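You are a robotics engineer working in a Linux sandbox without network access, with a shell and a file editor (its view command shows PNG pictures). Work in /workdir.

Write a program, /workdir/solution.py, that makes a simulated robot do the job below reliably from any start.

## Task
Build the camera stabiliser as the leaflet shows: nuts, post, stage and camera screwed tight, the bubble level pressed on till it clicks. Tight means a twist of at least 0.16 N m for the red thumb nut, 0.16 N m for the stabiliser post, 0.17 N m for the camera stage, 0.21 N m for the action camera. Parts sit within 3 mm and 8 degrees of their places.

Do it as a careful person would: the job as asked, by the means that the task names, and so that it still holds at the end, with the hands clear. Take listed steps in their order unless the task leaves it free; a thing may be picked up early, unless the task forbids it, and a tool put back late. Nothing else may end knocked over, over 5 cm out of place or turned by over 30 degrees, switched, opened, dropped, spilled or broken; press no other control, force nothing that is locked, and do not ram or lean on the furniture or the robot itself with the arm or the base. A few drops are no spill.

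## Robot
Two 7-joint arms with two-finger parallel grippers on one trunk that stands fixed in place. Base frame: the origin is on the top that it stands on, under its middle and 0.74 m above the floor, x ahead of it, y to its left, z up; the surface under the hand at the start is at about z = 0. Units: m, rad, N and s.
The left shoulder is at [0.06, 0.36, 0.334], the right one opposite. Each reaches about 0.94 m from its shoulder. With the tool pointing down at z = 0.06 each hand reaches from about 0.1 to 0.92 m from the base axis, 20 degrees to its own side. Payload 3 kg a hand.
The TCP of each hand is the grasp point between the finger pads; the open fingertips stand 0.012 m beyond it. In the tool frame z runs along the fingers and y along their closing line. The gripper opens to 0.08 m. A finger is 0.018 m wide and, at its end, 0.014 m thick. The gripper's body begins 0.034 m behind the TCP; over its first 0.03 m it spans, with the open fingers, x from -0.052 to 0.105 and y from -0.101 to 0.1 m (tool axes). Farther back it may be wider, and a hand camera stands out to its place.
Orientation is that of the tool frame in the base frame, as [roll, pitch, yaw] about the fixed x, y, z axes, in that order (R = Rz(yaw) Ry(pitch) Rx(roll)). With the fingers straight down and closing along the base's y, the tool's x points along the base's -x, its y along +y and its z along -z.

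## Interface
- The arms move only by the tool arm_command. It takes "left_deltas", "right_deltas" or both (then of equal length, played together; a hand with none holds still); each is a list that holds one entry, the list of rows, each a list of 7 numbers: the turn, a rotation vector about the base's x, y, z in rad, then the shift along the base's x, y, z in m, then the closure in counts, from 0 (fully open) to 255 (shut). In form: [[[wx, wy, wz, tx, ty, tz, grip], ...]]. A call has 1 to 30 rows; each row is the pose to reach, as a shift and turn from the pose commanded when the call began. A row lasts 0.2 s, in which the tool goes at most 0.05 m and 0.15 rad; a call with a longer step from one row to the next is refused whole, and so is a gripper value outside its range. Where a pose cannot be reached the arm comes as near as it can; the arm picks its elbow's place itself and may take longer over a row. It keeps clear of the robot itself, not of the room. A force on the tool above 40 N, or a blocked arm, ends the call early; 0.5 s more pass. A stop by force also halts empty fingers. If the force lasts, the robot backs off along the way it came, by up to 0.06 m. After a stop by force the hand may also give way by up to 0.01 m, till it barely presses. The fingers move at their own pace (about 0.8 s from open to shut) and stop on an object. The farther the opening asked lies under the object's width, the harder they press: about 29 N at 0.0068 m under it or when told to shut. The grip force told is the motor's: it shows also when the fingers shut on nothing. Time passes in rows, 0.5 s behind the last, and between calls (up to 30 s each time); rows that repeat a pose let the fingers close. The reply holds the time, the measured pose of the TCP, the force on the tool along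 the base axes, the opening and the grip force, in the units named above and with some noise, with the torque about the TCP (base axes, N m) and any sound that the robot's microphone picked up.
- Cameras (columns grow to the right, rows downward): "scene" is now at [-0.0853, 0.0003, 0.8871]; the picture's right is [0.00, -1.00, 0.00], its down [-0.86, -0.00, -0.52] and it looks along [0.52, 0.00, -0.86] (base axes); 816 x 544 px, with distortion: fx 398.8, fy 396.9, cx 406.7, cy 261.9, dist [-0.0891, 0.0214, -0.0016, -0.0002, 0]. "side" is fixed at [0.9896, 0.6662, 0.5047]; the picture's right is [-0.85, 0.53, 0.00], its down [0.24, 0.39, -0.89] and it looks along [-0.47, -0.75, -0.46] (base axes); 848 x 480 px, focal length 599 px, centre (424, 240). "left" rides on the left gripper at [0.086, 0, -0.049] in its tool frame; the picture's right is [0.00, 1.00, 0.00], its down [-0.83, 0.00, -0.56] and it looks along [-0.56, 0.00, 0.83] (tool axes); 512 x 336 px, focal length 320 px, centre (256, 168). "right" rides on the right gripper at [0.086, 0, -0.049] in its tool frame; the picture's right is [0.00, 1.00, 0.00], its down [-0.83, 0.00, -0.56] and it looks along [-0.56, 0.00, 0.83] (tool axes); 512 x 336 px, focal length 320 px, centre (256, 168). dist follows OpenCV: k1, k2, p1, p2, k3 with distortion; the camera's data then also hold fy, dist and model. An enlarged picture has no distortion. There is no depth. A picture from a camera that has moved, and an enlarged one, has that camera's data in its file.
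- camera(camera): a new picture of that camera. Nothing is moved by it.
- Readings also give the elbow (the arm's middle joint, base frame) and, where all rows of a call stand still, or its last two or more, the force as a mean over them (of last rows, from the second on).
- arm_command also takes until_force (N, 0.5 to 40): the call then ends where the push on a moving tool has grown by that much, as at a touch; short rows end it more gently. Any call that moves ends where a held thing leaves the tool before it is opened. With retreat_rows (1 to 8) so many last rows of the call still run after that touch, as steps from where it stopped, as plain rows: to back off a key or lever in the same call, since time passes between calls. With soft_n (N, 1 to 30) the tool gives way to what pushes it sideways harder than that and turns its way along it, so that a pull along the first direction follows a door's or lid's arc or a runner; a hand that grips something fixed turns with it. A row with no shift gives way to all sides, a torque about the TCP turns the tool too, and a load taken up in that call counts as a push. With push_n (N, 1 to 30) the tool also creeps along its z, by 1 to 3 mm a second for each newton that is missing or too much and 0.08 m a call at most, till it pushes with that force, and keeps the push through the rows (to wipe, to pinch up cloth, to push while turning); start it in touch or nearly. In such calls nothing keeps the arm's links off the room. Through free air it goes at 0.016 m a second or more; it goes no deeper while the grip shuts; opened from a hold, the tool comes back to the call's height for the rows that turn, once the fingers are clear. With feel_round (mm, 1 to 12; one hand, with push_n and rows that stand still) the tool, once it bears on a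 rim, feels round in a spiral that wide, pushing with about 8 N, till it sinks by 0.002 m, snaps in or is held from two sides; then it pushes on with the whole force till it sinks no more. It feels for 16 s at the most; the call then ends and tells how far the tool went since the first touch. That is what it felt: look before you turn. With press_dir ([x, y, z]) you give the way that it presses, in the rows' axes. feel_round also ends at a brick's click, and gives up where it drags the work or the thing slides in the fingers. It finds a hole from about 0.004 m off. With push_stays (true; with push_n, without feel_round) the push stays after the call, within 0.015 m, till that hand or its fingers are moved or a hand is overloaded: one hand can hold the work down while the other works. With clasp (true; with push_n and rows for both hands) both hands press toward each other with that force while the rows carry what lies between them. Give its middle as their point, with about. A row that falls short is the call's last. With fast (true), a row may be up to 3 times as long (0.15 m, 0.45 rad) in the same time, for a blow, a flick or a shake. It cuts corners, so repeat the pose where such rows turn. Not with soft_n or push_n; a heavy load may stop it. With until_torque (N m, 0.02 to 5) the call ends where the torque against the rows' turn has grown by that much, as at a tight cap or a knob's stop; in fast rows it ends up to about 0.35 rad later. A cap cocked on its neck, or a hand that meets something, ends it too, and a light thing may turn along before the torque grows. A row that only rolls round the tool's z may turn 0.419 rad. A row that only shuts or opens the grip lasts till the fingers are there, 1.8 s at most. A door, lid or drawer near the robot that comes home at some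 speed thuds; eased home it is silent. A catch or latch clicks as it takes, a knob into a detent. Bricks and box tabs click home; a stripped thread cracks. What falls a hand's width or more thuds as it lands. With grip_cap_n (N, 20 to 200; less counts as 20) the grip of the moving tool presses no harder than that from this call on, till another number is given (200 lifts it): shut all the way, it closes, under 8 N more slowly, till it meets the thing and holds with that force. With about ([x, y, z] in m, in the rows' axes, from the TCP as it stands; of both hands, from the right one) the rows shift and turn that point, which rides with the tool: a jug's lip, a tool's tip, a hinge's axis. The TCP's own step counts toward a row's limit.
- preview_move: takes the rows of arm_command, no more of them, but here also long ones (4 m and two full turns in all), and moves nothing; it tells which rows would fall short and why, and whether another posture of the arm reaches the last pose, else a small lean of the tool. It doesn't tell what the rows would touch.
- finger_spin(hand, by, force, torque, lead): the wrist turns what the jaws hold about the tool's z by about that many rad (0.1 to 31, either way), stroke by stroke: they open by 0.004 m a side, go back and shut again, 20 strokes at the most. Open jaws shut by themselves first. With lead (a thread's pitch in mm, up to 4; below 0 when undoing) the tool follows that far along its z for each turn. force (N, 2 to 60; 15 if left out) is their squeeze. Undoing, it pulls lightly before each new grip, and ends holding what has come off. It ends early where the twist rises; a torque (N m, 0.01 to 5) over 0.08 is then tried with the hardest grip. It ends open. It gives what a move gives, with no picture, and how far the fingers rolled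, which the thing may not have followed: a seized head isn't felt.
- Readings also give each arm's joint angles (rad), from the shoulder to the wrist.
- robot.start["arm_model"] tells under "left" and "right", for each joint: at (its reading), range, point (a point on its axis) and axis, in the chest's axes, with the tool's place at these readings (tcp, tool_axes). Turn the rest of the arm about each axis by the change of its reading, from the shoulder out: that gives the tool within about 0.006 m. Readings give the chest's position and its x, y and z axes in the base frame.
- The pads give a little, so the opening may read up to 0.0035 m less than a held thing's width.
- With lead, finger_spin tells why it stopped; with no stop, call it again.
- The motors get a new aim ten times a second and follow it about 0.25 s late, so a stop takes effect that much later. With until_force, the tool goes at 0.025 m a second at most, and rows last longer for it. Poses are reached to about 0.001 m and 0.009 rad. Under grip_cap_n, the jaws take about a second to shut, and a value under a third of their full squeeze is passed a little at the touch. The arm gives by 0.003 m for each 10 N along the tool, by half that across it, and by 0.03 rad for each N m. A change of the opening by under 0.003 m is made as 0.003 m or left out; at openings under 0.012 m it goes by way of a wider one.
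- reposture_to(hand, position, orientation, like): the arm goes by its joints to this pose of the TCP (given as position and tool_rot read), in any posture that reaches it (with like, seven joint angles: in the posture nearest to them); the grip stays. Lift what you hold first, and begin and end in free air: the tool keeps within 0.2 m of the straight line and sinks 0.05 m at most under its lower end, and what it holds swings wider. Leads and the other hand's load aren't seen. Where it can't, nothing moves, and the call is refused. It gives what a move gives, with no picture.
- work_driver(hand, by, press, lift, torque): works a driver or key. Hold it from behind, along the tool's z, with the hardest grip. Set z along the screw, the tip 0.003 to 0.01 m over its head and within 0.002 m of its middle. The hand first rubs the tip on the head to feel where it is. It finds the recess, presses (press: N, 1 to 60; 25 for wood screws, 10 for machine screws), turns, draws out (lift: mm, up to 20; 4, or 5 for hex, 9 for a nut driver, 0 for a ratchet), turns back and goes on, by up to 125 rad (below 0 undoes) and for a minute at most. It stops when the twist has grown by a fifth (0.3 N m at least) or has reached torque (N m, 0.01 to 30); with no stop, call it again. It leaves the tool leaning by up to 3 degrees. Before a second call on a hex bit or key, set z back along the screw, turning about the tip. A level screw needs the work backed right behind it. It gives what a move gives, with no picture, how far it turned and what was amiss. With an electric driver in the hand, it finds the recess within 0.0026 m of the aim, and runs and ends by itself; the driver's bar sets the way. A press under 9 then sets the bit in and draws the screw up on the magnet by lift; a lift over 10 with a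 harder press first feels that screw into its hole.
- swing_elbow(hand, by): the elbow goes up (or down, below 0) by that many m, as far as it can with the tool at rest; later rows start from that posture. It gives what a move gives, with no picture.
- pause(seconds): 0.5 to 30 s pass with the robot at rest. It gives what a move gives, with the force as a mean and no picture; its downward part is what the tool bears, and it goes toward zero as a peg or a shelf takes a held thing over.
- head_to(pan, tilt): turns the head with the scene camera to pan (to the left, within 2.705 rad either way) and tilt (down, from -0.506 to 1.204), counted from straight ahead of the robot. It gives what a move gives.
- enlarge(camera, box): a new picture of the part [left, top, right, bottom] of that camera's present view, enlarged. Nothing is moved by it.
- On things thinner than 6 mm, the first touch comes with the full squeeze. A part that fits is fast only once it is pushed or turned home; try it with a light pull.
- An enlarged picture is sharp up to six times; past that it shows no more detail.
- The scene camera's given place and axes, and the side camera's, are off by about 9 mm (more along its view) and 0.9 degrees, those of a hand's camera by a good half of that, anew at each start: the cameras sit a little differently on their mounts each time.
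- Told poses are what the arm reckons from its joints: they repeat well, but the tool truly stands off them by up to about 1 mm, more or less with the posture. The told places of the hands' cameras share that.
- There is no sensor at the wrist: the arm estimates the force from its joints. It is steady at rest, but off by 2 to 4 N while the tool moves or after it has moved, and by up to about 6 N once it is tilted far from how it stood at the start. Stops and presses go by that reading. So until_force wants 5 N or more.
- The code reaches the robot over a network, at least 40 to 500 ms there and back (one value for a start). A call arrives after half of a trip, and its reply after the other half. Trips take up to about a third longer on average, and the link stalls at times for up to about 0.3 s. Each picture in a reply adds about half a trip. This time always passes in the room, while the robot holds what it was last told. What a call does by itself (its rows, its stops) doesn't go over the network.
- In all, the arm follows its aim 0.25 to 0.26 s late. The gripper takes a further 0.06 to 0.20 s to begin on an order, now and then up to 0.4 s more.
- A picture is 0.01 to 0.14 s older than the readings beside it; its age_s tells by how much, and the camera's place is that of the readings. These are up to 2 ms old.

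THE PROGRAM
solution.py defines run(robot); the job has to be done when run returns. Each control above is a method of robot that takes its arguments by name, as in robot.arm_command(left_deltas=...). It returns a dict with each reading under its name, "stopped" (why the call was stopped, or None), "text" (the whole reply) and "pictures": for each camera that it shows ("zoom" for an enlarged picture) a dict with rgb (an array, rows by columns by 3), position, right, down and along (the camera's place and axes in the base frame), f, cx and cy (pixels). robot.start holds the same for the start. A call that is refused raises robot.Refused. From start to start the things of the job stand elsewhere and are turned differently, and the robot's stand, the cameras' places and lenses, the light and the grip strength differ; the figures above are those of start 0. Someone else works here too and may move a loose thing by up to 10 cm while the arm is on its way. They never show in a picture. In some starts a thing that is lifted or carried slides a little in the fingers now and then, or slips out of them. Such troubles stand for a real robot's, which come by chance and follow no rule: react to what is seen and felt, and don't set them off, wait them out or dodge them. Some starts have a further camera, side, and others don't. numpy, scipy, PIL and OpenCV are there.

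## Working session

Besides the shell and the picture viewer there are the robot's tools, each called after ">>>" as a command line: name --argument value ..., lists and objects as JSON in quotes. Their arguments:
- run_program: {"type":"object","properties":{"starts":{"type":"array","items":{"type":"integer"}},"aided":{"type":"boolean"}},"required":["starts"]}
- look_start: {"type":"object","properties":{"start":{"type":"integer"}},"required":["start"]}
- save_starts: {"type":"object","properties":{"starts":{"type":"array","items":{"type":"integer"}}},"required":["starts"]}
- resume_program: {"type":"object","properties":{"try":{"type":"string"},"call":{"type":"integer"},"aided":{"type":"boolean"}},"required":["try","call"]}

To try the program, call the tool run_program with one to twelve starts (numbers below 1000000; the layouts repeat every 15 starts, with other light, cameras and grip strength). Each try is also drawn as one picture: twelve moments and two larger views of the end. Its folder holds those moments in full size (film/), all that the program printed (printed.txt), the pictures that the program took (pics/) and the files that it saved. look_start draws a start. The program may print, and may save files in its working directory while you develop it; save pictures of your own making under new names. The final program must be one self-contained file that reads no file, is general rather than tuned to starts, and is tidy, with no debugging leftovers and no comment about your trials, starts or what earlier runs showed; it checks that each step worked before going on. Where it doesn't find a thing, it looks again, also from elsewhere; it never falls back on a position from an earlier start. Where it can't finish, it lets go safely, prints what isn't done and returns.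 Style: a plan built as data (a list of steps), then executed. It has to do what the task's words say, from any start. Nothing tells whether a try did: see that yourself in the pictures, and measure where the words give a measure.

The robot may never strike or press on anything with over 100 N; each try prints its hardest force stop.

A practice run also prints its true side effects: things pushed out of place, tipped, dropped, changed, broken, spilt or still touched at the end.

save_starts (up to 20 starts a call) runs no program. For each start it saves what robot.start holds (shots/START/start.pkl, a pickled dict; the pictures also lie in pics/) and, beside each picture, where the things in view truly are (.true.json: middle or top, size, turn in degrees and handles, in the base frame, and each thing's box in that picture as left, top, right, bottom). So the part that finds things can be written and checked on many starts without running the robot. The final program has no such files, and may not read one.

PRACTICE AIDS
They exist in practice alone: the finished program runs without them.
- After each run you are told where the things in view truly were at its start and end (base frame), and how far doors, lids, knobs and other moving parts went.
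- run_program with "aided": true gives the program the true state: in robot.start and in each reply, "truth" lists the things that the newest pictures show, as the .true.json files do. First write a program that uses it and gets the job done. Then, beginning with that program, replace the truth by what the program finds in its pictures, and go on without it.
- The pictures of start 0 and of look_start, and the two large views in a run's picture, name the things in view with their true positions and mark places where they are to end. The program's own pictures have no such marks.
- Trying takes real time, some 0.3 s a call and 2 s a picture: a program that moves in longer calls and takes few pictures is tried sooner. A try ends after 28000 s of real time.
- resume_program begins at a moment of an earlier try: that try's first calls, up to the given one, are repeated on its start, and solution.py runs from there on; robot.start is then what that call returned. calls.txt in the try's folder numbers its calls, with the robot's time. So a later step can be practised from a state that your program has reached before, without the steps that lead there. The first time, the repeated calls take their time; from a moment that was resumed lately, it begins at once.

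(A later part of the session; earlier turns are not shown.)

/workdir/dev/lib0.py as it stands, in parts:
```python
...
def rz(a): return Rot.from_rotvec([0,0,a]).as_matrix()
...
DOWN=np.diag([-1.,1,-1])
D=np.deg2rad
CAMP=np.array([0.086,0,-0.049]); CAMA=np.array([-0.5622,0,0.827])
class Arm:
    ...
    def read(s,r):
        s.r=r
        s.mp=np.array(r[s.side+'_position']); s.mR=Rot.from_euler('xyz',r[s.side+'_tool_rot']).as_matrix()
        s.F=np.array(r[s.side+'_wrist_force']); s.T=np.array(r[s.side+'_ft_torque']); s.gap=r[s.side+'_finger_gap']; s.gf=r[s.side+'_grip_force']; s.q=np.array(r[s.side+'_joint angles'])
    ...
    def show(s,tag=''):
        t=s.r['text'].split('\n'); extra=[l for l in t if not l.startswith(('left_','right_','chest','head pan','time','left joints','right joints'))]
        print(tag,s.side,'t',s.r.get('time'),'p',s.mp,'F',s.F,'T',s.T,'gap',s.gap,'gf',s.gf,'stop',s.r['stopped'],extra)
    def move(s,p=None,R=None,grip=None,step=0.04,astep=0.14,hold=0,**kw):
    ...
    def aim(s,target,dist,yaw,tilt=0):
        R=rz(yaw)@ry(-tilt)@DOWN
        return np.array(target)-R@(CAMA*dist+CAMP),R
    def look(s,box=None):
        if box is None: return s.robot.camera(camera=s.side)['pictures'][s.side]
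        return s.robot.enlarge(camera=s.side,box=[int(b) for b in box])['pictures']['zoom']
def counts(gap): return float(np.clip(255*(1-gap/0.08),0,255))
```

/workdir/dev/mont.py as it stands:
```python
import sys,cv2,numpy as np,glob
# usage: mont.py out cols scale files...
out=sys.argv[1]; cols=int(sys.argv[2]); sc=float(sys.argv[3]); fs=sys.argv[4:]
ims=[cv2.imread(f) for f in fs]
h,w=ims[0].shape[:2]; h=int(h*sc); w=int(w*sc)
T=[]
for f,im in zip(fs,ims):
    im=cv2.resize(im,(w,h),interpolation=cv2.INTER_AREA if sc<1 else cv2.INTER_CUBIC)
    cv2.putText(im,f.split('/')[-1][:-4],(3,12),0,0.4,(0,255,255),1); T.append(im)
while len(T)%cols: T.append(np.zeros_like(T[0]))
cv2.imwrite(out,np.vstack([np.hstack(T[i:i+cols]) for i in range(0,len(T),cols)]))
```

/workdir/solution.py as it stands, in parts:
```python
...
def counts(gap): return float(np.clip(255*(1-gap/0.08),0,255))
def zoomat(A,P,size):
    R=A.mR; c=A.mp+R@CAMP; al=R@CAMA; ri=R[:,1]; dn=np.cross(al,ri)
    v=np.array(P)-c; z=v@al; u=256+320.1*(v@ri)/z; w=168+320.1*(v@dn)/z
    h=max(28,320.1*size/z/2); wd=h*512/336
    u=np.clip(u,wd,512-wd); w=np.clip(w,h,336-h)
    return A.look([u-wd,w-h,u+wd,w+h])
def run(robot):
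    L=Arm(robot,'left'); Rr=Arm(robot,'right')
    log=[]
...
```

View /workdir/tmp/m.png

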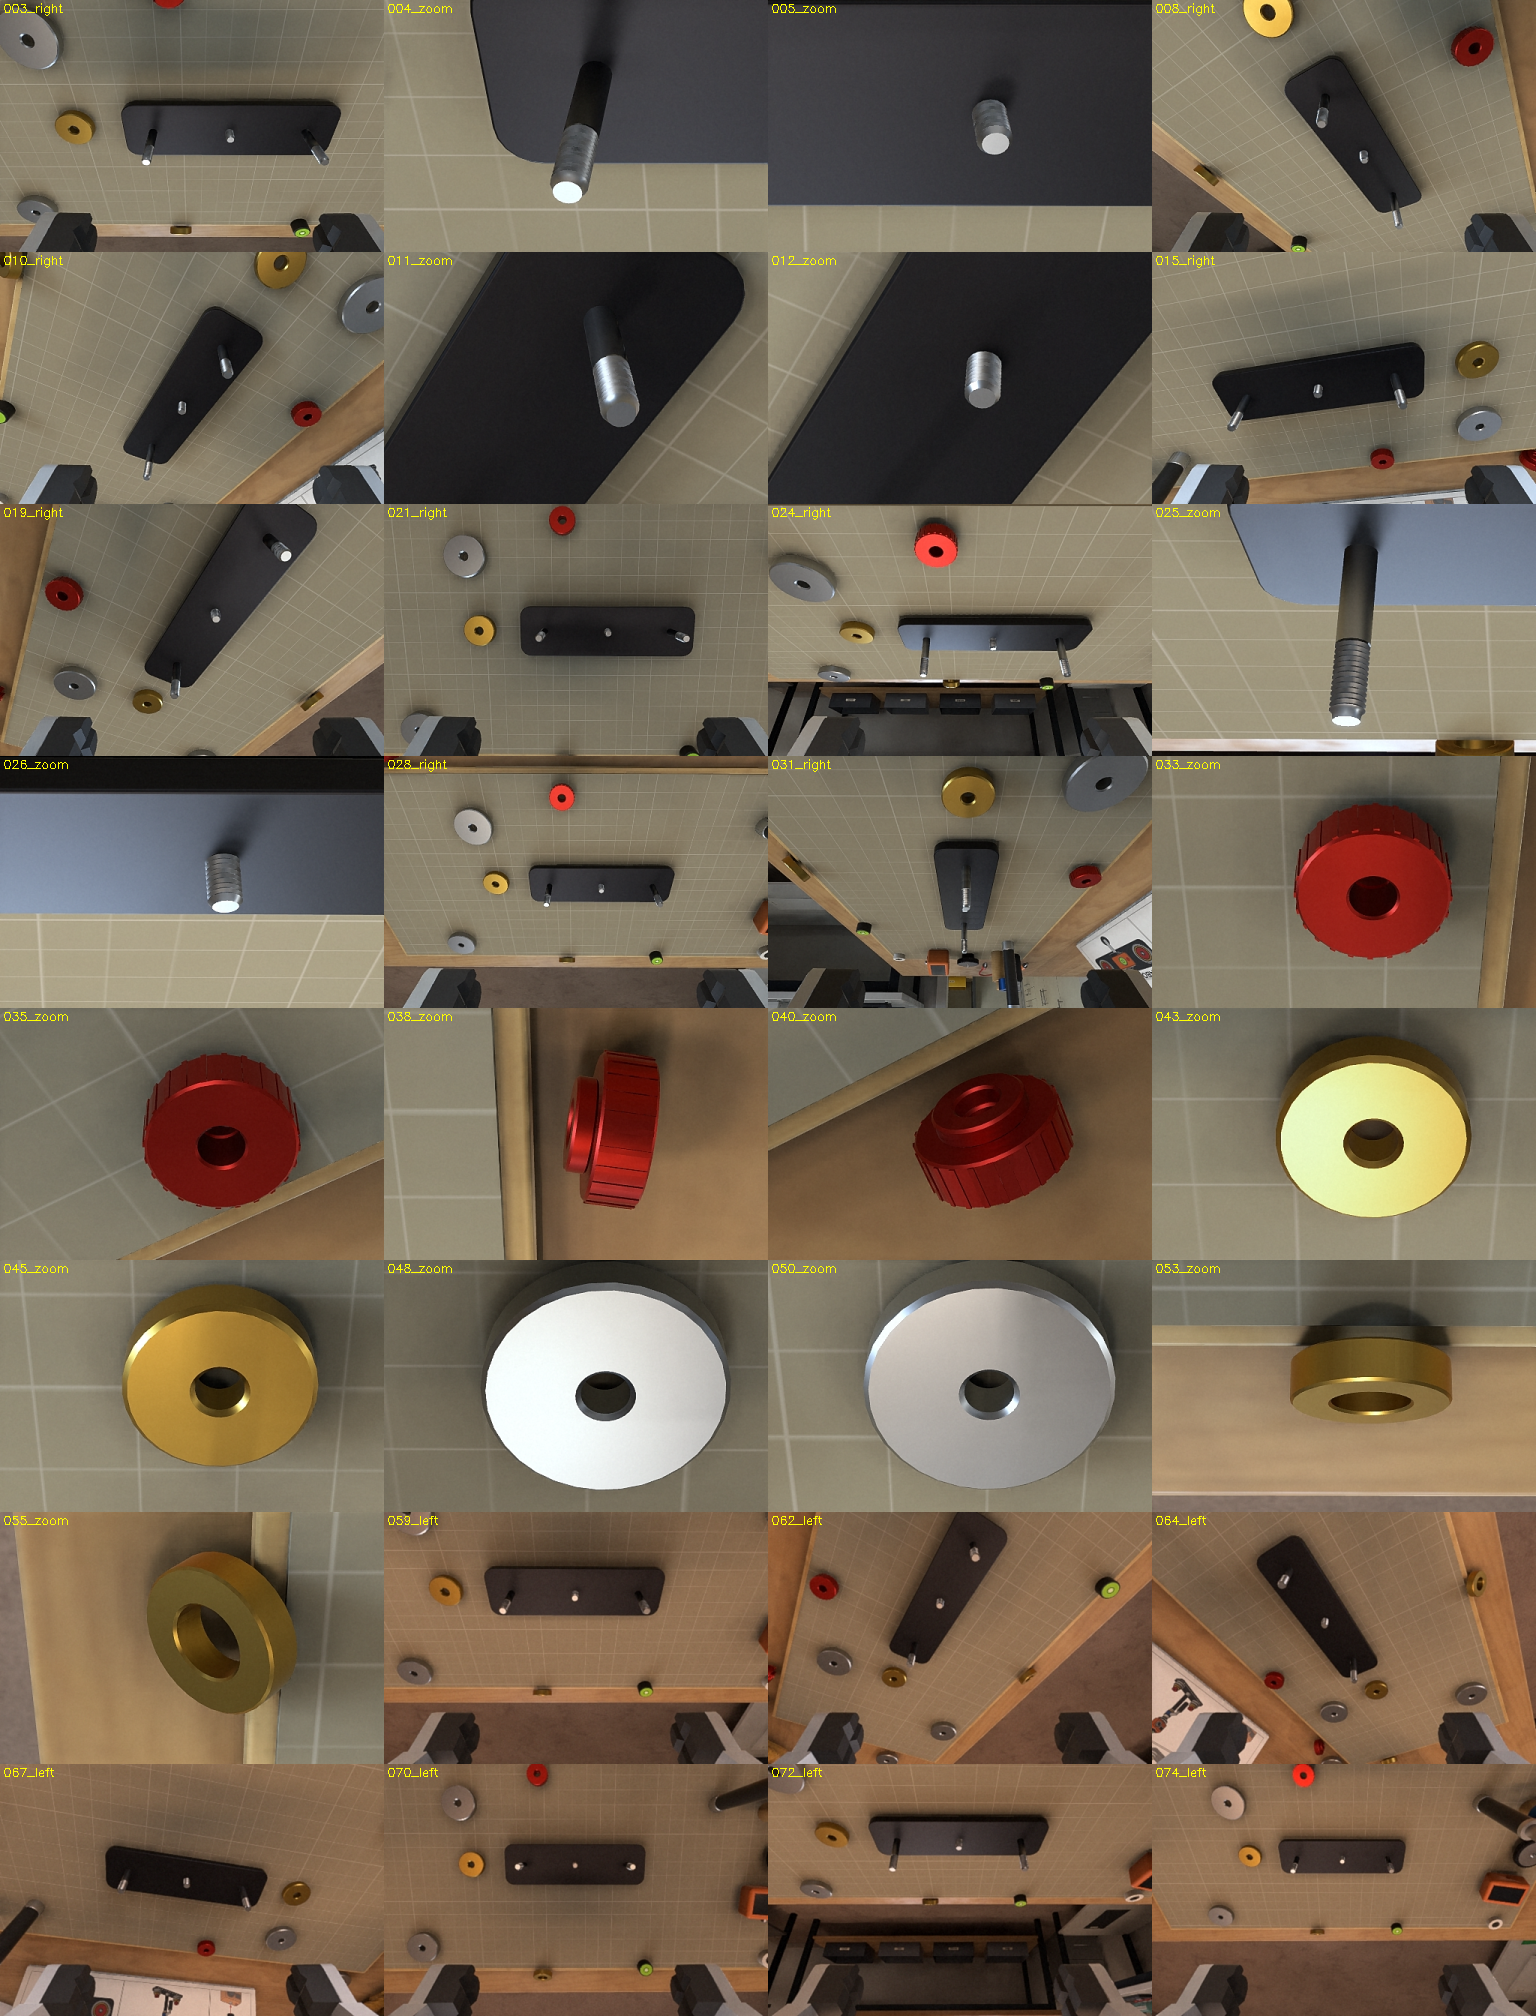

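```bash
cd /workdir; cat > dev/rect.py <<'E'
import pickle,cv2,numpy as np
log=pickle.load(open('runs/005_start0/log.pkl','rb'))
def rect(p,z,x0,x1,y0,y1,res):
    X,Y=np.meshgrid(np.arange(x1,x0,-res),np.arange(y1,y0,-res),indexing='ij')
    P=np.stack([X,Y,np.full_like(X,z)],-1)-p['position']
    d=P@p['along']; u=p['cx']+p['f']*(P@p['right'])/d-.5; v=p['cy']+p['f']*(P@p['down'])/d-.5
    return cv2.remap(p['rgb'][...,::-1],u.astype('f4'),v.astype('f4'),cv2.INTER_CUBIC)
cal=[l for l in log if l[0]=='cal']
ims=[rect(cal[i][4],0.012,0.28,0.72,-0.38,0.38,0.001) for i in (7,3,15,12)]
cv2.imwrite('tmp/m.png',np.vstack([np.hstack(ims[:2]),np.hstack(ims[2:])]))
from scipy.spatial.transform import Rotation as Rot
for t,side,p,R,pic in cal:
    print(side,(R.T@(pic['position']-p)).round(4),(R.T@pic['along']).round(4),(R.T@pic['right']).round(4))
E
python3 dev/rect.py
```

```text
right [ 0.0858 -0.0007 -0.0491] [-0.5627  0.0021  0.8267] [-7.e-04  1.e+00 -3.e-03]
right [ 0.0862 -0.0004 -0.049 ] [-0.5643 -0.      0.8256] [-9.0000e-04  1.0001e+00 -6.0000e-04]
right [ 0.0864  0.0001 -0.0496] [-0.5636 -0.0017  0.826 ] [-2.2e-03  1.0e+00  6.0e-04]
right [ 0.0864  0.0003 -0.0492] [-0.5635 -0.0021  0.8262] [-0.0011  1.      0.0017]
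right [ 0.0855 -0.0001 -0.0495] [-5.605e-01  8.000e-04  8.282e-01] [-0.0011  1.     -0.0016]
right [ 0.0859 -0.0003 -0.0491] [-0.5622  0.0025  0.827 ] [-4.0e-04  1.0e+00 -3.2e-03]
right [ 0.0853 -0.0005 -0.0495] [-5.612e-01  8.000e-04  8.277e-01] [-0.0018  1.     -0.0021]
right [ 0.0855 -0.0004 -0.0494] [-5.622e-01  5.000e-04  8.270e-01] [-0.002   1.     -0.0018]
right [ 0.0861 -0.0004 -0.0494] [-0.5639 -0.0017  0.8258] [-0.0014  1.      0.0011]
left [ 0.0865  0.0012 -0.0488] [-0.5624  0.0016  0.8269] [-8.0e-04  1.0e+00 -2.5e-03]
left [ 0.0873  0.     -0.0486] [-5.610e-01  2.000e-04  8.279e-01] [-0.0021  1.     -0.0017]
left [ 0.0867 -0.0004 -0.0489] [-0.56   -0.0012  0.8285] [-1.2000e-03  1.0001e+00  6.0000e-04]
left [ 0.0857 -0.0007 -0.0485] [-0.5629 -0.0026  0.8265] [-5.0e-04  1.0e+00  2.9e-03]
left [ 0.0863  0.0006 -0.0486] [-0.5627  0.0018  0.8267] [-4.0e-04  1.0e+00 -2.4e-03]
left [ 0.0864  0.0005 -0.0489] [-0.5627  0.0013  0.8267] [-9.0e-04  1.0e+00 -2.1e-03]
left [ 0.0864  0.0009 -0.0488] [-0.5618  0.0013  0.8272] [-0.0019  1.     -0.003 ]
```

View /workdir/tmp/m.png

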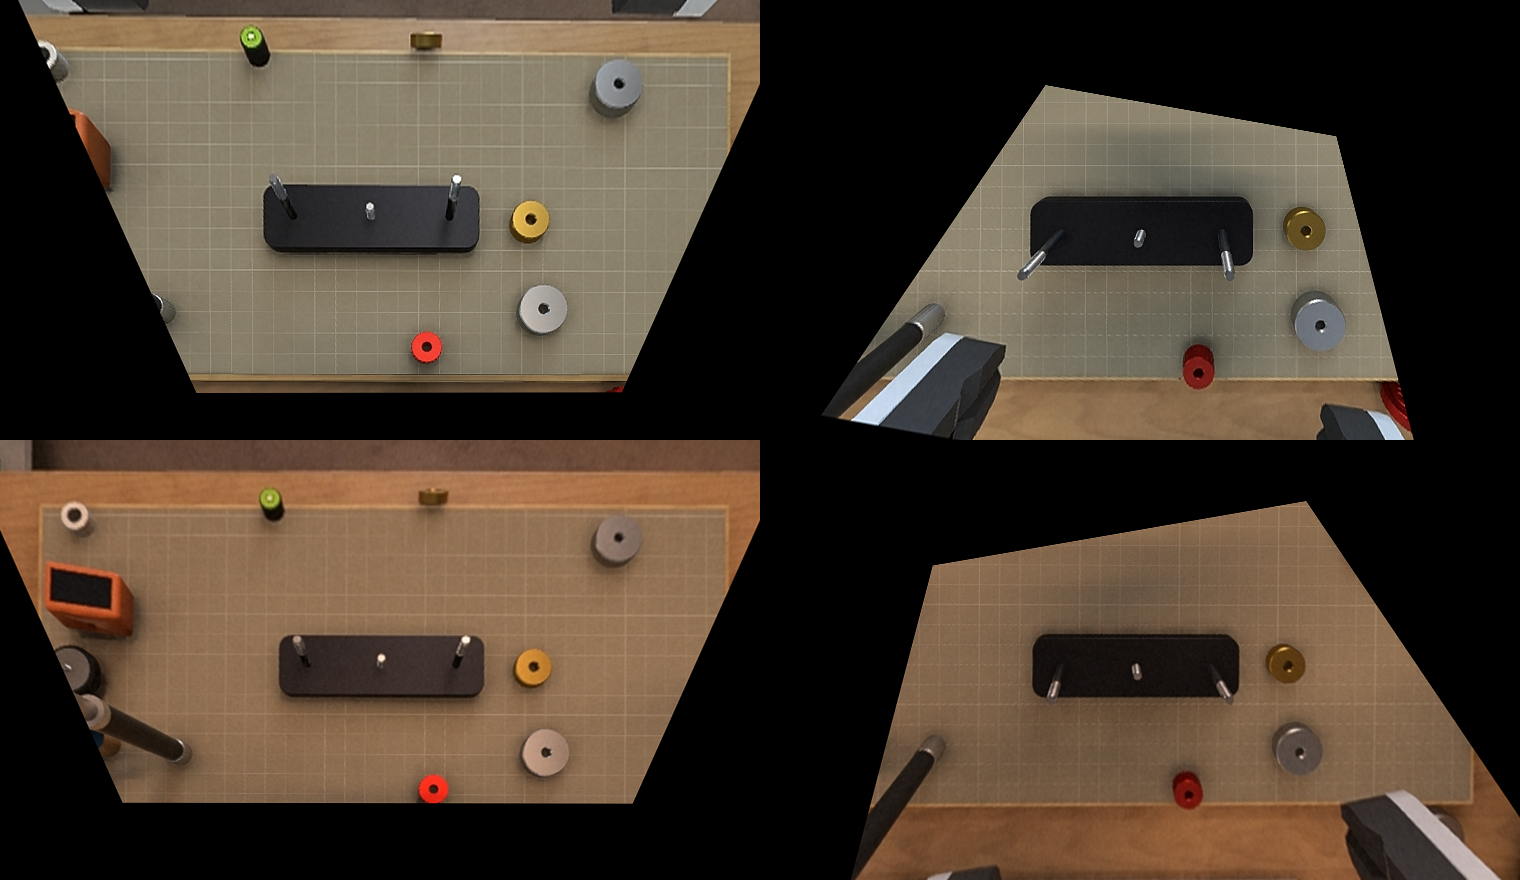

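```bash
cd /workdir; python3 - <<'E'
s=open('dev/lib0.py').read()
s=s.replace("""        if box is None: return s.robot.camera(camera=s.side)['pictures'][s.side]
        return s.robot.enlarge(camera=s.side,box=[int(b) for b in box])['pictures']['zoom']
""","""        r=s.robot.camera(camera=s.side) if box is None else s.robot.enlarge(camera=s.side,box=[int(b) for b in box])
        s.last=r
        return r['pictures'][s.side if box is None else 'zoom']
""")
s+='''
def zoomat(A,P,size):
    R=A.mR; c=A.mp+R@CAMP; al=R@CAMA; ri=R[:,1]; dn=np.cross(al,ri)
    v=np.array(P)-c; z=v@al; u=256+320.1*(v@ri)/z; w=168+320.1*(v@dn)/z
    h=min(167,max(28,320.1*size/z/2)); wd=h*512/336
    u=np.clip(u,wd,512-wd); w=np.clip(w,h,336-h)
    return A.look([u-wd,w-h,u+wd,w+h])
'''
open('dev/lib0.py','w').write(s)
E
cat > dev/e3.py <<'E'
def run(robot):
    L=Arm(robot,'left'); Rr=Arm(robot,'right')
    log=[]
    def shot(A,tag,pic):
        A.read(robot.pause(seconds=0.5)); log.append((tag,A.side,A.mp.copy(),A.mR.copy(),pic))
    Rr.move([0.5,-0.4,0.35])
    for yaw,tilt,dist in ((0,0,0.2),(-60,0,0.2),(-120,0,0.2),(-178,0,0.2),(-90,0,0.3),(0,-25,0.30),(0,25,0.25),(0,0,0.33)):
        p,R=L.aim([0.495,0.0,0.02],dist,D(yaw),D(tilt))
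        if yaw==-90: L.move(L.p+[0,0,0.13])
        if yaw==-60: L.move(L.p+[0.05,-0.02,0.0])
        if yaw in (-60,-120,-178): p[2]+=0.04
        L.move(p,R,hold=2); shot(L,'cal',L.look())
        if yaw==0 and dist==0.2: print(L.last.keys(), L.last['text'])
    L.move([0.5,0.1,0.3],DOWN)
    for name,P,size,views in (('post',[0.41,0.2,0.165],0.07,((0,35,.25),(-90,30,.25))),('postb',[0.41,0.2,0.03],0.07,((-90,25,.42),)),('postall',[0.41,0.2,0.10],0.19,((-90,25,.35),)),
            ('peg',[0.41,0.27,0.06],0.11,((-90,25,.3),)),
            ('stage',[0.389,0.094,0.026],0.06,((-170,0,.35),(-178,40,.3))),
            ('handle',[0.568,0.166,0.026],0.12,((0,-30,.33),(-90,0,.33),(-170,20,.33))),
            ('camera',[0.601,0.302,0.032],0.09,((0,-30,.33),(-51,0,.33),(-141,30,.3),(39,30,.36))),
            ('ring',[0.459,0.349,0.016],0.04,((-90,0,.3),)),('level',[0.631,0.054,0.019],0.04,((0,0,.3),(0,30,.3))),('collar',[0.671,0.098,0.013],0.04,((0,-30,.3),(-90,0,.3)))):
        for yaw,tilt,dist in views:
            p,R=L.aim(P,dist,D(yaw),D(tilt))
            L.move([*L.p[:2],0.3]); 
            cur=Rot.from_matrix(L.R@DOWN.T).as_euler('zyx')[0]
            if abs(cur-D(yaw))>2.5: L.move(R=rz(D(-70))@DOWN)
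            L.move([*p[:2],0.3],R); L.move(p,R,hold=2); 
            if L.r['stopped']: L.show(name)
            shot(L,name,zoomat(L,P,size))
    pickle.dump(log,open('log.pkl','wb'))
    L.move([*L.p[:2],0.3]); L.move([0.5,0.15,0.3],rz(D(-90))@DOWN)
    p,R=Rr.aim([0.5,0.15,0.36],0.5,D(90),D(50)); Rr.move(p,R,hold=2); Rr.show(); shot(Rr,'grip',Rr.look()); log.append(('L',L.mp,L.mR))
    L.move(R=DOWN,hold=2);  shot(Rr,'grip',Rr.look()); log.append(('L',L.mp,L.mR))
    shot(Rr,'grip',zoomat(Rr,[0.48,0.15,0.34],0.2)); log.append(('L',L.mp,L.mR))
    pickle.dump(log,open('log.pkl','wb'))
E
cat dev/lib0.py dev/e3.py > solution.py
```

```text
(no output)
```

>>> run_program --starts '[10]'

```text
start 10: the program ran to its end; ended at 215 s after 136 calls; force stops 0; side effects: none; picture: runs/006_start10/film.png
truly, at the start (base frame, m): large counterweight middle [0.392, -0.093, 0.017], turned 114.0 degrees; large counterweight middle [0.374, -0.181, 0.017], turned 74.0 degrees; small counterweight middle [0.565, -0.338, 0.017], turned 143.0 degrees; large counterweight middle [0.404, -0.25, 0.017], turned 14.0 degrees; large counterweight middle [0.608, -0.132, 0.017], turned -1.0 degrees; small counterweight middle [0.65, -0.049, 0.017], turned -141.0 degrees; bearing ring middle [0.459, 0.349, 0.016], turned 58.0 degrees; gimbal handle middle [0.568, 0.166, 0.026], turned -97.0 degrees; top collar middle [0.671, 0.098, 0.013], turned 57.0 degrees; red thumb nut middle [0.463, -0.392, 0.007], turned 39.0 degrees; red thumb nut middle [0.566, -0.27, 0.019], turned 37.0 degrees; stabiliser post middle [0.41, 0.2, 0.095], turned 90.0 degrees; camera stage middle [0.389, 0.094, 0.026], turned 94.0 degrees; action camera middle [0.601, 0.302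, 0.032], turned -51.0 degrees; bubble level middle [0.631, 0.054, 0.019], turned 126.0 degrees; stabiliser foot middle [0.495, 0.0, 0.039], turned 90.0 degrees
truly, at the end (base frame, m): large counterweight middle [0.392, -0.093, 0.017], turned 114.0 degrees; large counterweight middle [0.374, -0.181, 0.017], turned 74.0 degrees; small counterweight middle [0.565, -0.338, 0.017], turned 143.0 degrees; large counterweight middle [0.404, -0.25, 0.017], turned 14.0 degrees; large counterweight middle [0.608, -0.132, 0.017], turned -1.0 degrees; small counterweight middle [0.65, -0.049, 0.017], turned -141.0 degrees; bearing ring middle [0.459, 0.349, 0.016], turned 58.0 degrees; gimbal handle middle [0.568, 0.166, 0.026], turned -97.0 degrees; top collar middle [0.671, 0.098, 0.013], turned 57.0 degrees; red thumb nut middle [0.463, -0.392, 0.007], turned 39.0 degrees; red thumb nut middle [0.566, -0.27, 0.019], turned 37.0 degrees; stabiliser post middle [0.41, 0.2, 0.095], turned 90.0 degrees; camera stage middle [0.389, 0.094, 0.026], turned 94.0 degrees; action camera middle [0.601, 0.302, 0.032], turned -51.0 degrees; bubble level middle [0.631, 0.054, 0.019], turned 126.0 degrees; stabiliser foot middle [0.495, 0.0, 0.039], turned 90.0 degrees
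dict_keys(['stopped', 'text', 'taken', 'pictures']) taken
 right t 206.2 p [ 0.5001 -0.2546  0.4456] F [-1.2 -2.6  0.8] T [ 0.01  0.06 -0.07] gap 0.0799 gf 0.0 stop None []
```

```bash
cd /workdir; d=$(ls -d runs/* | tail -1); python3 dev/mont.py tmp/m.png 3 1 $(ls $d/pics/*.png | grep -v 000_ | tail -n +9)
```

```text
(no output)
```

View /workdir/tmp/m.png

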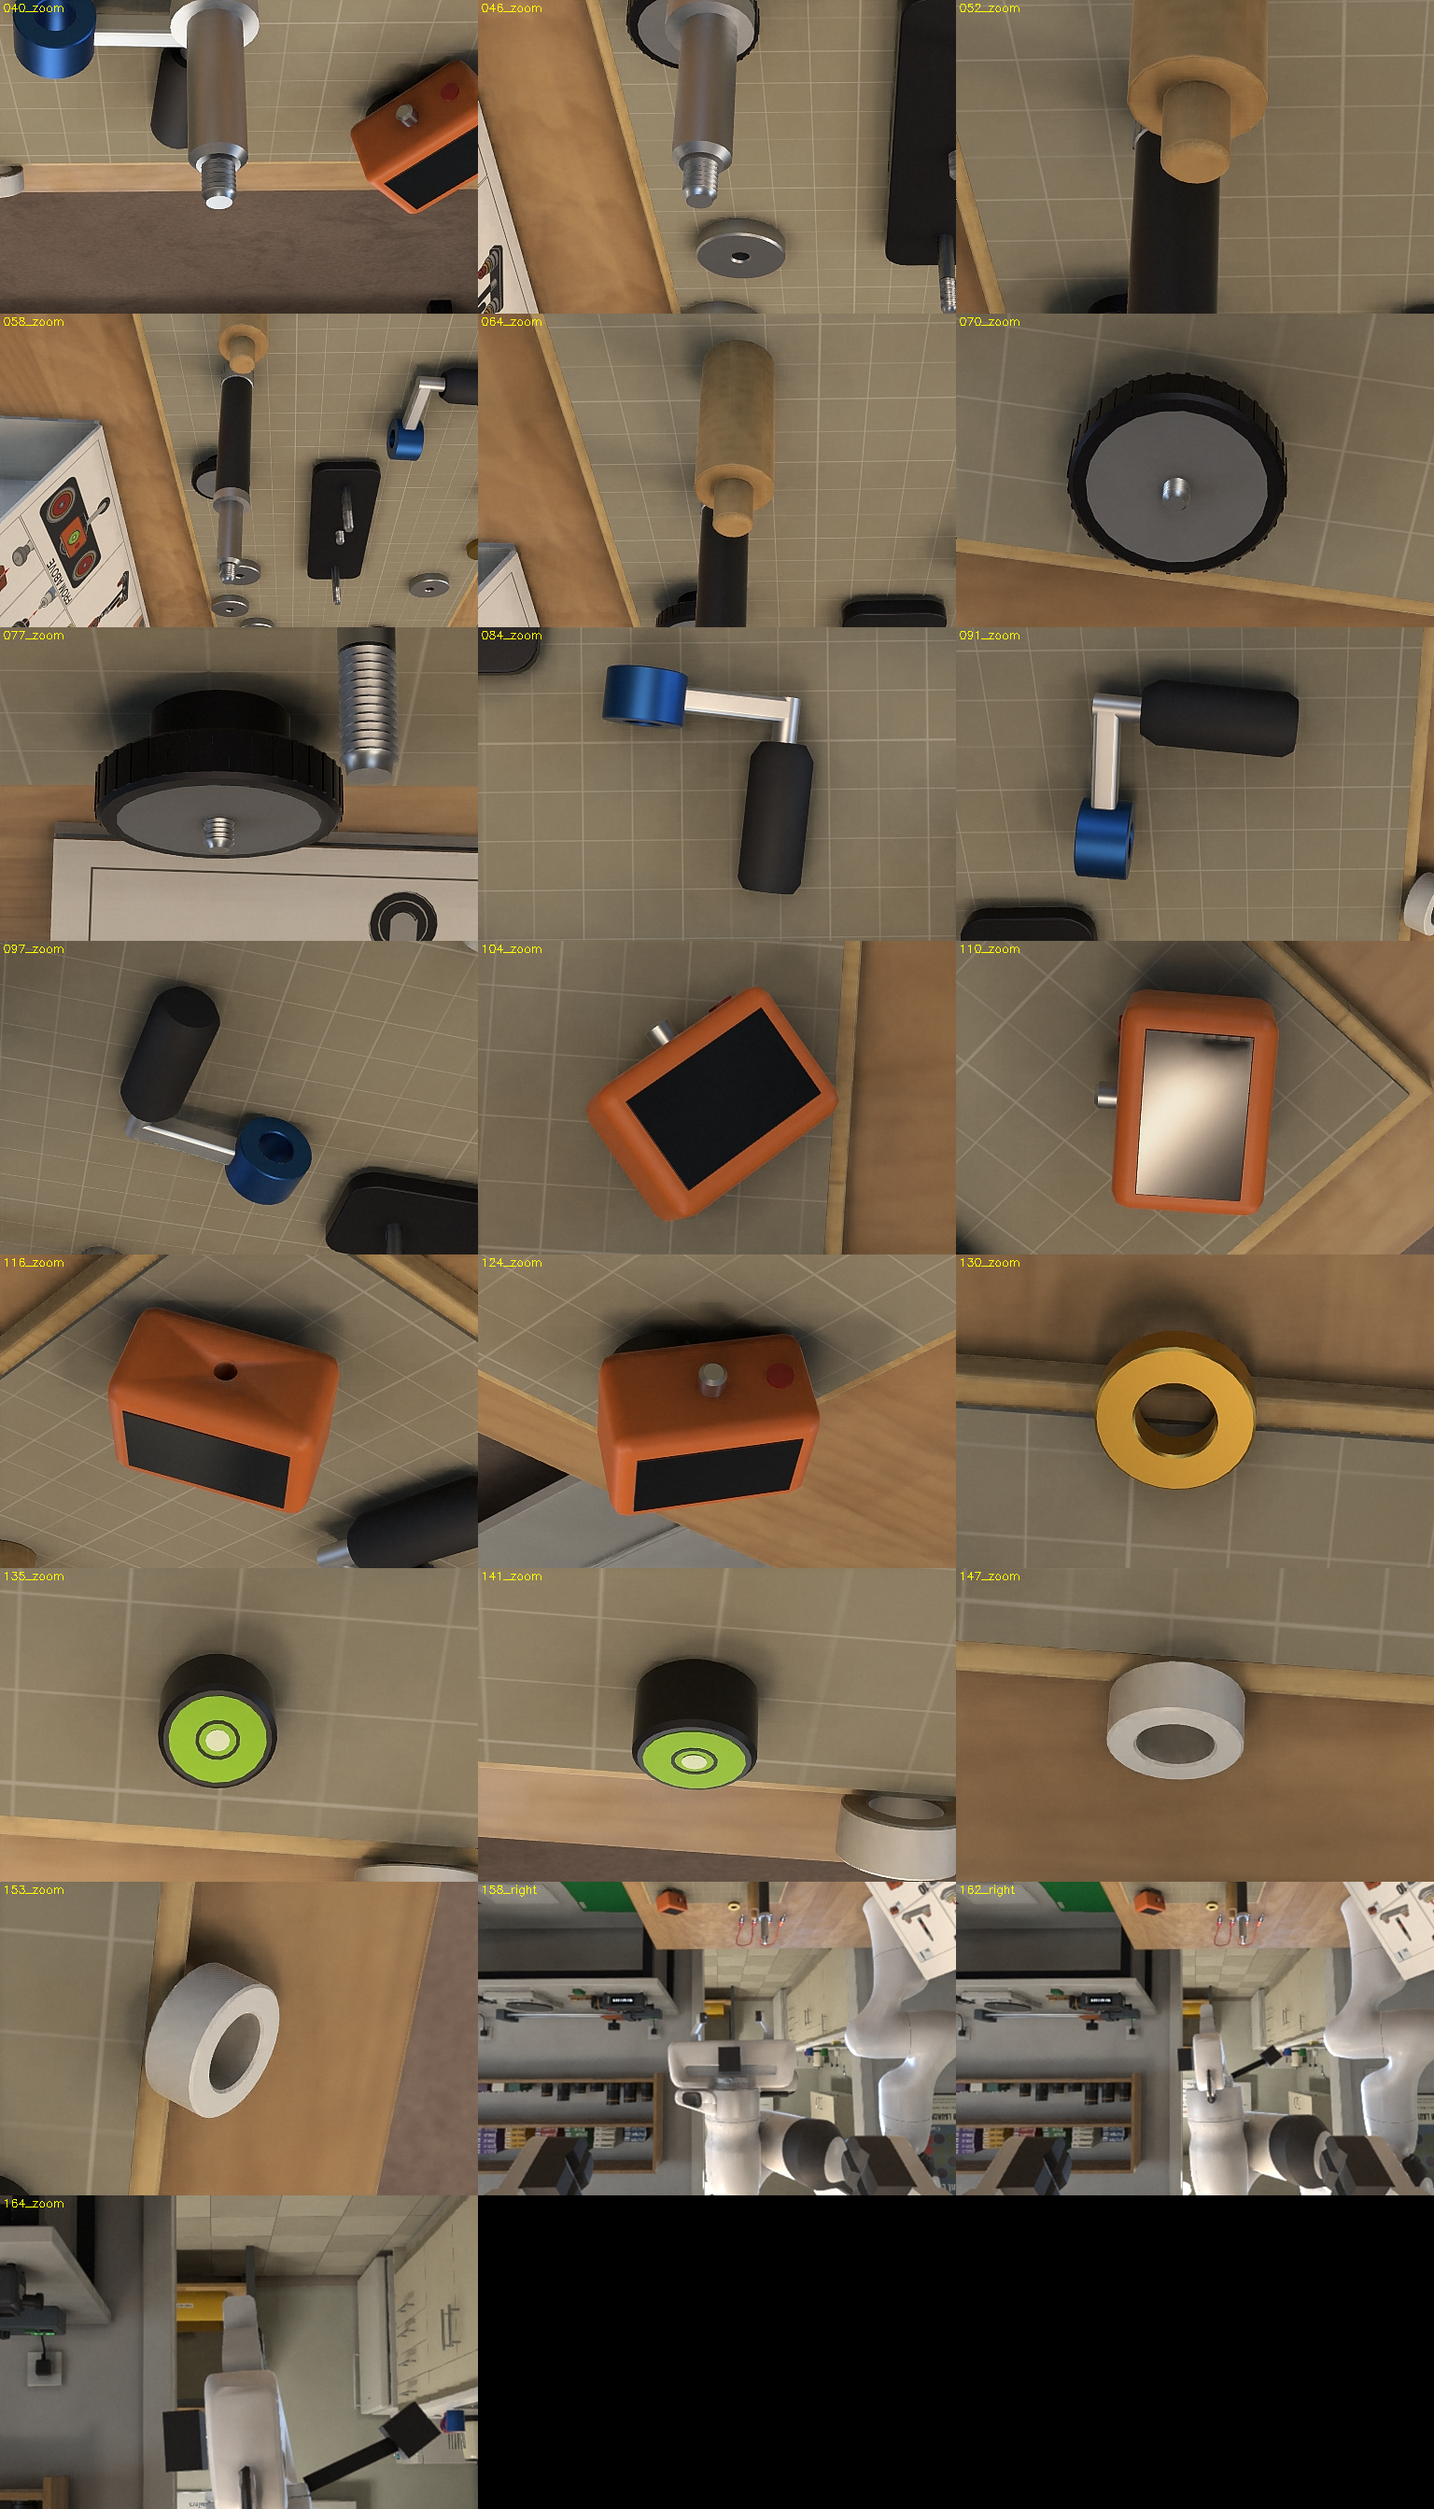

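```bash
cd /workdir; mkdir -p src; cat > dev/geo.py <<'E'
import numpy as np, cv2
from scipy.spatial.transform import Rotation as Rot
from scipy.optimize import least_squares
MM=0.001
X,Y,Z=np.eye(3)
def unit(v): return v/np.maximum(np.linalg.norm(v,axis=-1,keepdims=True),1e-12)
def turn(v): return Rot.from_rotvec(v).as_matrix()
class Pose:
    def __init__(s,p=(0,0,0),R=np.eye(3)): s.p=np.array(p,float); s.R=np.array(R,float)
    def __matmul__(s,o): return Pose(s(o.p),s.R@o.R)
    def __call__(s,P): return np.asarray(P)@s.R.T+s.p
    def inv(s): return Pose(-s.R.T@s.p,s.R.T)
    def nudged(s,d): return Pose(s.p+d[:3],turn(d[3:])@s.R)
class View:
    def __init__(s,pic,fix=Pose()):
        s.told=Pose(pic['position'],Rot.from_matrix(np.column_stack([pic['right'],pic['down'],pic['along']])).as_matrix())
        s.pose=s.told@fix; s.f=pic['f']; s.c=np.array([pic['cx'],pic['cy']])-.5; s.rgb=pic['rgb']
        s.img=cv2.GaussianBlur(np.sqrt(s.rgb.astype('f4')*255+400),(0,0),0.9)
        s.size=np.array(s.rgb.shape[1::-1])
    def project(s,P,pose=None):
        pose=pose or s.pose
        Q=(P-pose.p)@pose.R
        return s.c+s.f*Q[...,:2]/Q[...,2:]
    def sample(s,uv):
        sh=uv.shape[:-1]; uv=uv.reshape(sh[0],-1,2).astype('f4')
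        return cv2.remap(s.img,uv,None,cv2.INTER_LINEAR,borderMode=cv2.BORDER_REPLICATE).reshape(*sh,3)
    def onplane(s,uv,z):
        d=s.pose.R@np.r_[(np.array(uv)-s.c)/s.f,1]; return s.pose.p+d*(z-s.pose.p[2])/d[2]
class Tube:
    def __init__(s,r,z0,z1,hole=0,ch=0,hch=0,at=(0,0,0),R=np.eye(3),rims=(1,1)):
        s.r,s.z0,s.z1,s.hole,s.ch,s.hch=[v*MM for v in (r,z0,z1,hole,ch,hch)]; s.T=Pose(np.array(at)*MM,R); s.rims=rims
    def inside(s,P,m):
        Q=(P-s.T.p)@s.T.R; r=np.hypot(Q[...,0],Q[...,1]); d=np.minimum(Q[...,2]-s.z0,s.z1-Q[...,2])
        ok=(d>m)&(s.r-r>m)&(s.r-r+d>s.ch+1.4*m)
        return ok&(r-s.hole>m)&(r-s.hole+d>s.hch+1.4*m) if s.hole else ok
    def contour(s,eye,step):
        C=[]
        for z,sg,on in ((s.z0,1,s.rims[0]),(s.z1,-1,s.rims[1])):
            if not on: continue
            C.append((s.r-s.ch,z))
            if s.ch: C.append((s.r,z+sg*s.ch))
            if s.hole: C.append((s.hole+s.hch,z))
            if s.hch: C.append((s.hole,z+sg*s.hch))
        P,T=[],[]
        for r,z in C:
            a=np.linspace(0,2*np.pi,max(12,int(2*np.pi*r/step)),endpoint=False)
            P.append(np.c_[r*np.cos(a),r*np.sin(a),z+0*a]); T.append(np.c_[-np.sin(a),np.cos(a),0*a])
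        e=(eye-s.T.p)@s.T.R; d=np.hypot(*e[:2])
        if d>s.r*1.05:
            n=max(2,int((s.z1-s.z0-2*s.ch)/step)); z=s.z0+s.ch+(np.arange(n)+.5)/n*(s.z1-s.z0-2*s.ch)
            for sg in (1,-1):
                a=np.arctan2(e[1],e[0])+sg*np.arccos(s.r/d)
                P.append(np.c_[s.r*np.cos(a)+0*z,s.r*np.sin(a)+0*z,z]); T.append(np.tile(Z,(n,1)))
        return s.T(np.vstack(P)),np.vstack(T)@s.T.R.T
def loop(hx,hy,r,step):
    P=[]
    for k,(sx,sy) in enumerate(((1,1),(-1,1),(-1,-1),(1,-1))):
        a=k*np.pi/2+np.linspace(0,np.pi/2,9); P.append(np.c_[sx*(hx-r)+r*np.cos(a),sy*(hy-r)+r*np.sin(a)])
    P=np.vstack(P); P=np.vstack([P,P[:1]]); d=np.r_[0,np.cumsum(np.linalg.norm(np.diff(P,axis=0),axis=1))]
    t=np.arange(step/2,d[-1],step); at=lambda t:np.c_[np.interp(t,d,P[:,0]),np.interp(t,d,P[:,1]),0*t]
    return at(t),unit(at(t+1e-5)-at(t))
class Slab:
    def __init__(s,hx,hy,z0,z1,r,at=(0,0,0),R=np.eye(3),rims=(1,1)):
        s.hx,s.hy,s.z0,s.z1,s.r=[v*MM for v in (hx,hy,z0,z1,r)]; s.T=Pose(np.array(at)*MM,R); s.rims=rims
    def inside(s,P,m):
        Q=(P-s.T.p)@s.T.R; q=np.abs(Q[...,:2])-[s.hx-s.r,s.hy-s.r]
        d=np.linalg.norm(np.maximum(q,0),axis=-1)+np.minimum(q.max(-1),0)-s.r
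        return (d<-m)&(Q[...,2]>s.z0+m)&(Q[...,2]<s.z1-m)
    def contour(s,eye,step):
        P,T=loop(s.hx,s.hy,s.r,step)
        zs=[z for z,on in zip((s.z0,s.z1),s.rims) if on]
        return s.T(np.vstack([P+z*Z for z in zs])),np.vstack([T]*len(zs))@s.T.R.T
class Pillow:
    def __init__(s,half,r,at): s.h=np.array(half)*MM; s.r=r*MM; s.c=np.array(at)*MM
    def inside(s,P,m):
        q=np.abs(P-s.c)-(s.h-s.r)
        return np.linalg.norm(np.maximum(q,0),axis=-1)+np.minimum(q.max(-1),0)-s.r<-m
    def contour(s,eye,step):
        P,T=[],[]; core=s.h-s.r; e=eye-s.c
        for k in range(3):
            i,j=(k+1)%3,(k+2)%3; t=np.arange(-core[k]+step/2,core[k],step)
            for si in (1,-1):
                for sj in (1,-1):
                    v=np.array([e[i]-si*core[i],e[j]-sj*core[j]])
                    for sg in (1,-1):
                        a=np.arctan2(v[1],v[0])+sg*np.arccos(min(1,s.r/np.linalg.norm(v)))
                        if si*np.cos(a)>=0 and sj*np.sin(a)>=0:
                            Q=np.zeros((len(t),3)); Q[:,k]=t; Q[:,i]=si*core[i]+s.r*np.cos(a); Q[:,j]=sj*core[j]+s.r*np.sin(a)
                            P.append(Q+s.c); T.append(np.tile(np.eye(3)[k],(len(t),1)))
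        return np.vstack(P),np.vstack(T)
STEPS=np.r_[np.arange(0.7,8,1.0),np.arange(8,30,2.5),np.arange(30,120,6)]*MM
def outline(model,eye,step,extra=()):
    PT=[m.contour(eye,step) for m in model]; P=np.vstack([a for a,b in PT]); T=np.vstack([b for a,b in PT])
    rays=P[:,None]+unit(eye-P)[:,None]*STEPS[:,None]
    hid=np.zeros(len(P),bool)
    for m in [*model,*extra]: hid|=m.inside(rays,0.1*MM).any(1)
    return P[~hid],T[~hid]
def edges(view,P,T,reach):
    uv=view.project(P); t=unit(view.project(P+1e-4*T)-uv); n=t[:,::-1]*[1,-1]
    px=max(2.5,reach*view.f/np.linalg.norm(P.mean(0)-view.pose.p))
    k=int(np.ceil(px))+2; off=np.arange(-k,k+1.)
    prof=view.sample(uv[:,None,None]+off[:,None,None]*n[:,None,None]+np.array([-2.,0,2])[:,None]*t[:,None,None]).mean(2)
    g=np.linalg.norm(prof[:,2:]-prof[:,:-2],axis=-1)/2; off=off[1:-1]
    peak=(g[:,1:-1]>=g[:,2:])&(g[:,1:-1]>g[:,:-2])
    i=np.argmax(peak*np.sqrt(g[:,1:-1])*np.exp(-.7*(off[1:-1]/px)**2),1)+1; j=np.arange(len(P))
    a,b,c=g[j,i-1],g[j,i],g[j,i+1]
    d=off[i]+np.clip(.5*(a-c)/np.minimum(a-2*b+c,-1e-6),-.5,.5)
    w=np.clip((b-1.0)/5,0,1)*peak.any(1)*((uv>3)&(uv<view.size-4)).all(1)
    return uv+d[:,None]*n,n,w
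def fit(model,pose,views,reaches,free=(0,1,2,3,4,5),step=1.5*MM,mount=False,verbose=False):
    free=list(free); fix=views[0].told.inv()@views[0].pose
    for reach in reaches:
        obs=[]
        for v in views:
            P,T=outline(model,pose.inv()(v.pose.p),step)
            obs.append((v,P,*edges(v,pose(P),T@pose.R.T,reach*MM),np.linalg.norm(pose.p-v.pose.p)/v.f/MM))
        def unpack(x):
            d=np.zeros(6); d[free]=x[:len(free)]
            return pose.nudged(d),(fix.nudged(x[len(free):]) if mount else None)
        def res(x):
            T,fx=unpack(x)
            return np.concatenate([((v.project(T(P),v.told@fx if mount else None)-uv)*n).sum(1)*s for v,P,uv,n,w,s in obs])
        W=np.concatenate([o[4] for o in obs]); x=np.zeros(len(free)+6*mount)
        r0=res(x); J=np.column_stack([(res(x+1e-5*e)-r0)/1e-5 for e in np.eye(len(x))])
        for it in range(6):
            r=r0+J@x; w=W/(1+(r/(reach*(0.6 if it<2 else 0.3)))**2)
            x=-np.linalg.solve(J.T@(J*w[:,None])+np.eye(len(x))*10,J.T@(w*r0))
        r=r0+J@x; pose,fx=unpack(x)
        if mount:
            fix=fx
            for v in views: v.pose=v.told@fix
    if verbose: print('rms',np.sqrt((W*np.minimum(r*r,1)).sum()/W.sum()).round(3),'n',len(r),'w',W.mean().round(2))
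    return pose,(W*np.exp(-(r/0.3)**2)).mean()
def draw(view,model,pose,scale=1,step=1*MM):
    im=cv2.resize(view.rgb[...,::-1].copy(),None,fx=scale,fy=scale,interpolation=cv2.INTER_CUBIC)
    P,T=outline(model,pose.inv()(view.pose.p),step)
    for u in (view.project(pose(P))+.5)*scale-.5: cv2.circle(im,(int(round(u[0])),int(round(u[1]))),0 if scale==1 else 1,(255,0,255),-1)
    return im
def tile(ims,cols):
    ims=list(ims)
    while len(ims)%cols: ims.append(np.zeros_like(ims[0]))
    return np.vstack([np.hstack(ims[i:i+cols]) for i in range(0,len(ims),cols)])
E
cat > dev/cal1.py <<'E'
import sys,pickle; sys.path.insert(0,'dev')
from geo import *
def foot(top=10,sp=75,r=12,h=54,hc=21,hy=29,hx=100):
    return [Slab(hx,hy,0,top,r,rims=(0,1))]+[Tube(4,h-19,h,ch=1.2,at=(x,0,0),rims=(0,1)) for x in (-sp,sp)]+[Tube(4,top,hc,ch=1.2,rims=(0,1))]
def calib(log,side,m,vb=True):
    V=[View(l[4]) for l in log if l[0] in('cal','foot') and l[1]==side]
    T=Pose([0.495,0,0.012],turn(Z*np.pi/2))
    T,q=fit(m,T,V,[12,10,8,5,3,2,1,1],free=(0,1,2,5),mount=True,verbose=vb,step=2*MM)
    return T,q,V
if __name__=='__main__':
  for run,side in (('005_start0','right'),('005_start0','left'),('006_start10','left')):
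    log=pickle.load(open(f'runs/{run}/log.pkl','rb'))
    T,q,V=calib(log,side,foot())
    fx=V[0].told.inv()@V[0].pose
    print(run,side,T.p.round(4),q,'fix',fx.p.round(4),np.rad2deg(Rot.from_matrix(fx.R).as_rotvec()).round(2))
    if side=='right': cv2.imwrite('tmp/m.png',tile([draw(v,foot(),T) for v in V[:9]],3))
E
python3 dev/cal1.py
```

```text
rms 0.535 n 5287 w 0.66
005_start0 right [4.956e-01 3.000e-04 1.490e-02] 0.2961675480874832 fix [-0.0042  0.0032  0.011 ] [ 0.41 -0.28 -0.16]
rms 0.599 n 2499 w 0.96
005_start0 left [0.4957 0.0019 0.0133] 0.39797284054297816 fix [ 0.0028  0.0018 -0.0007] [-0.5   0.07 -0.45]
rms 0.535 n 2834 w 0.92
006_start10 left [0.4946 0.0009 0.0141] 0.4553027528944785 fix [ 0.0045  0.0018 -0.0104] [0.07 0.08 0.36]
```

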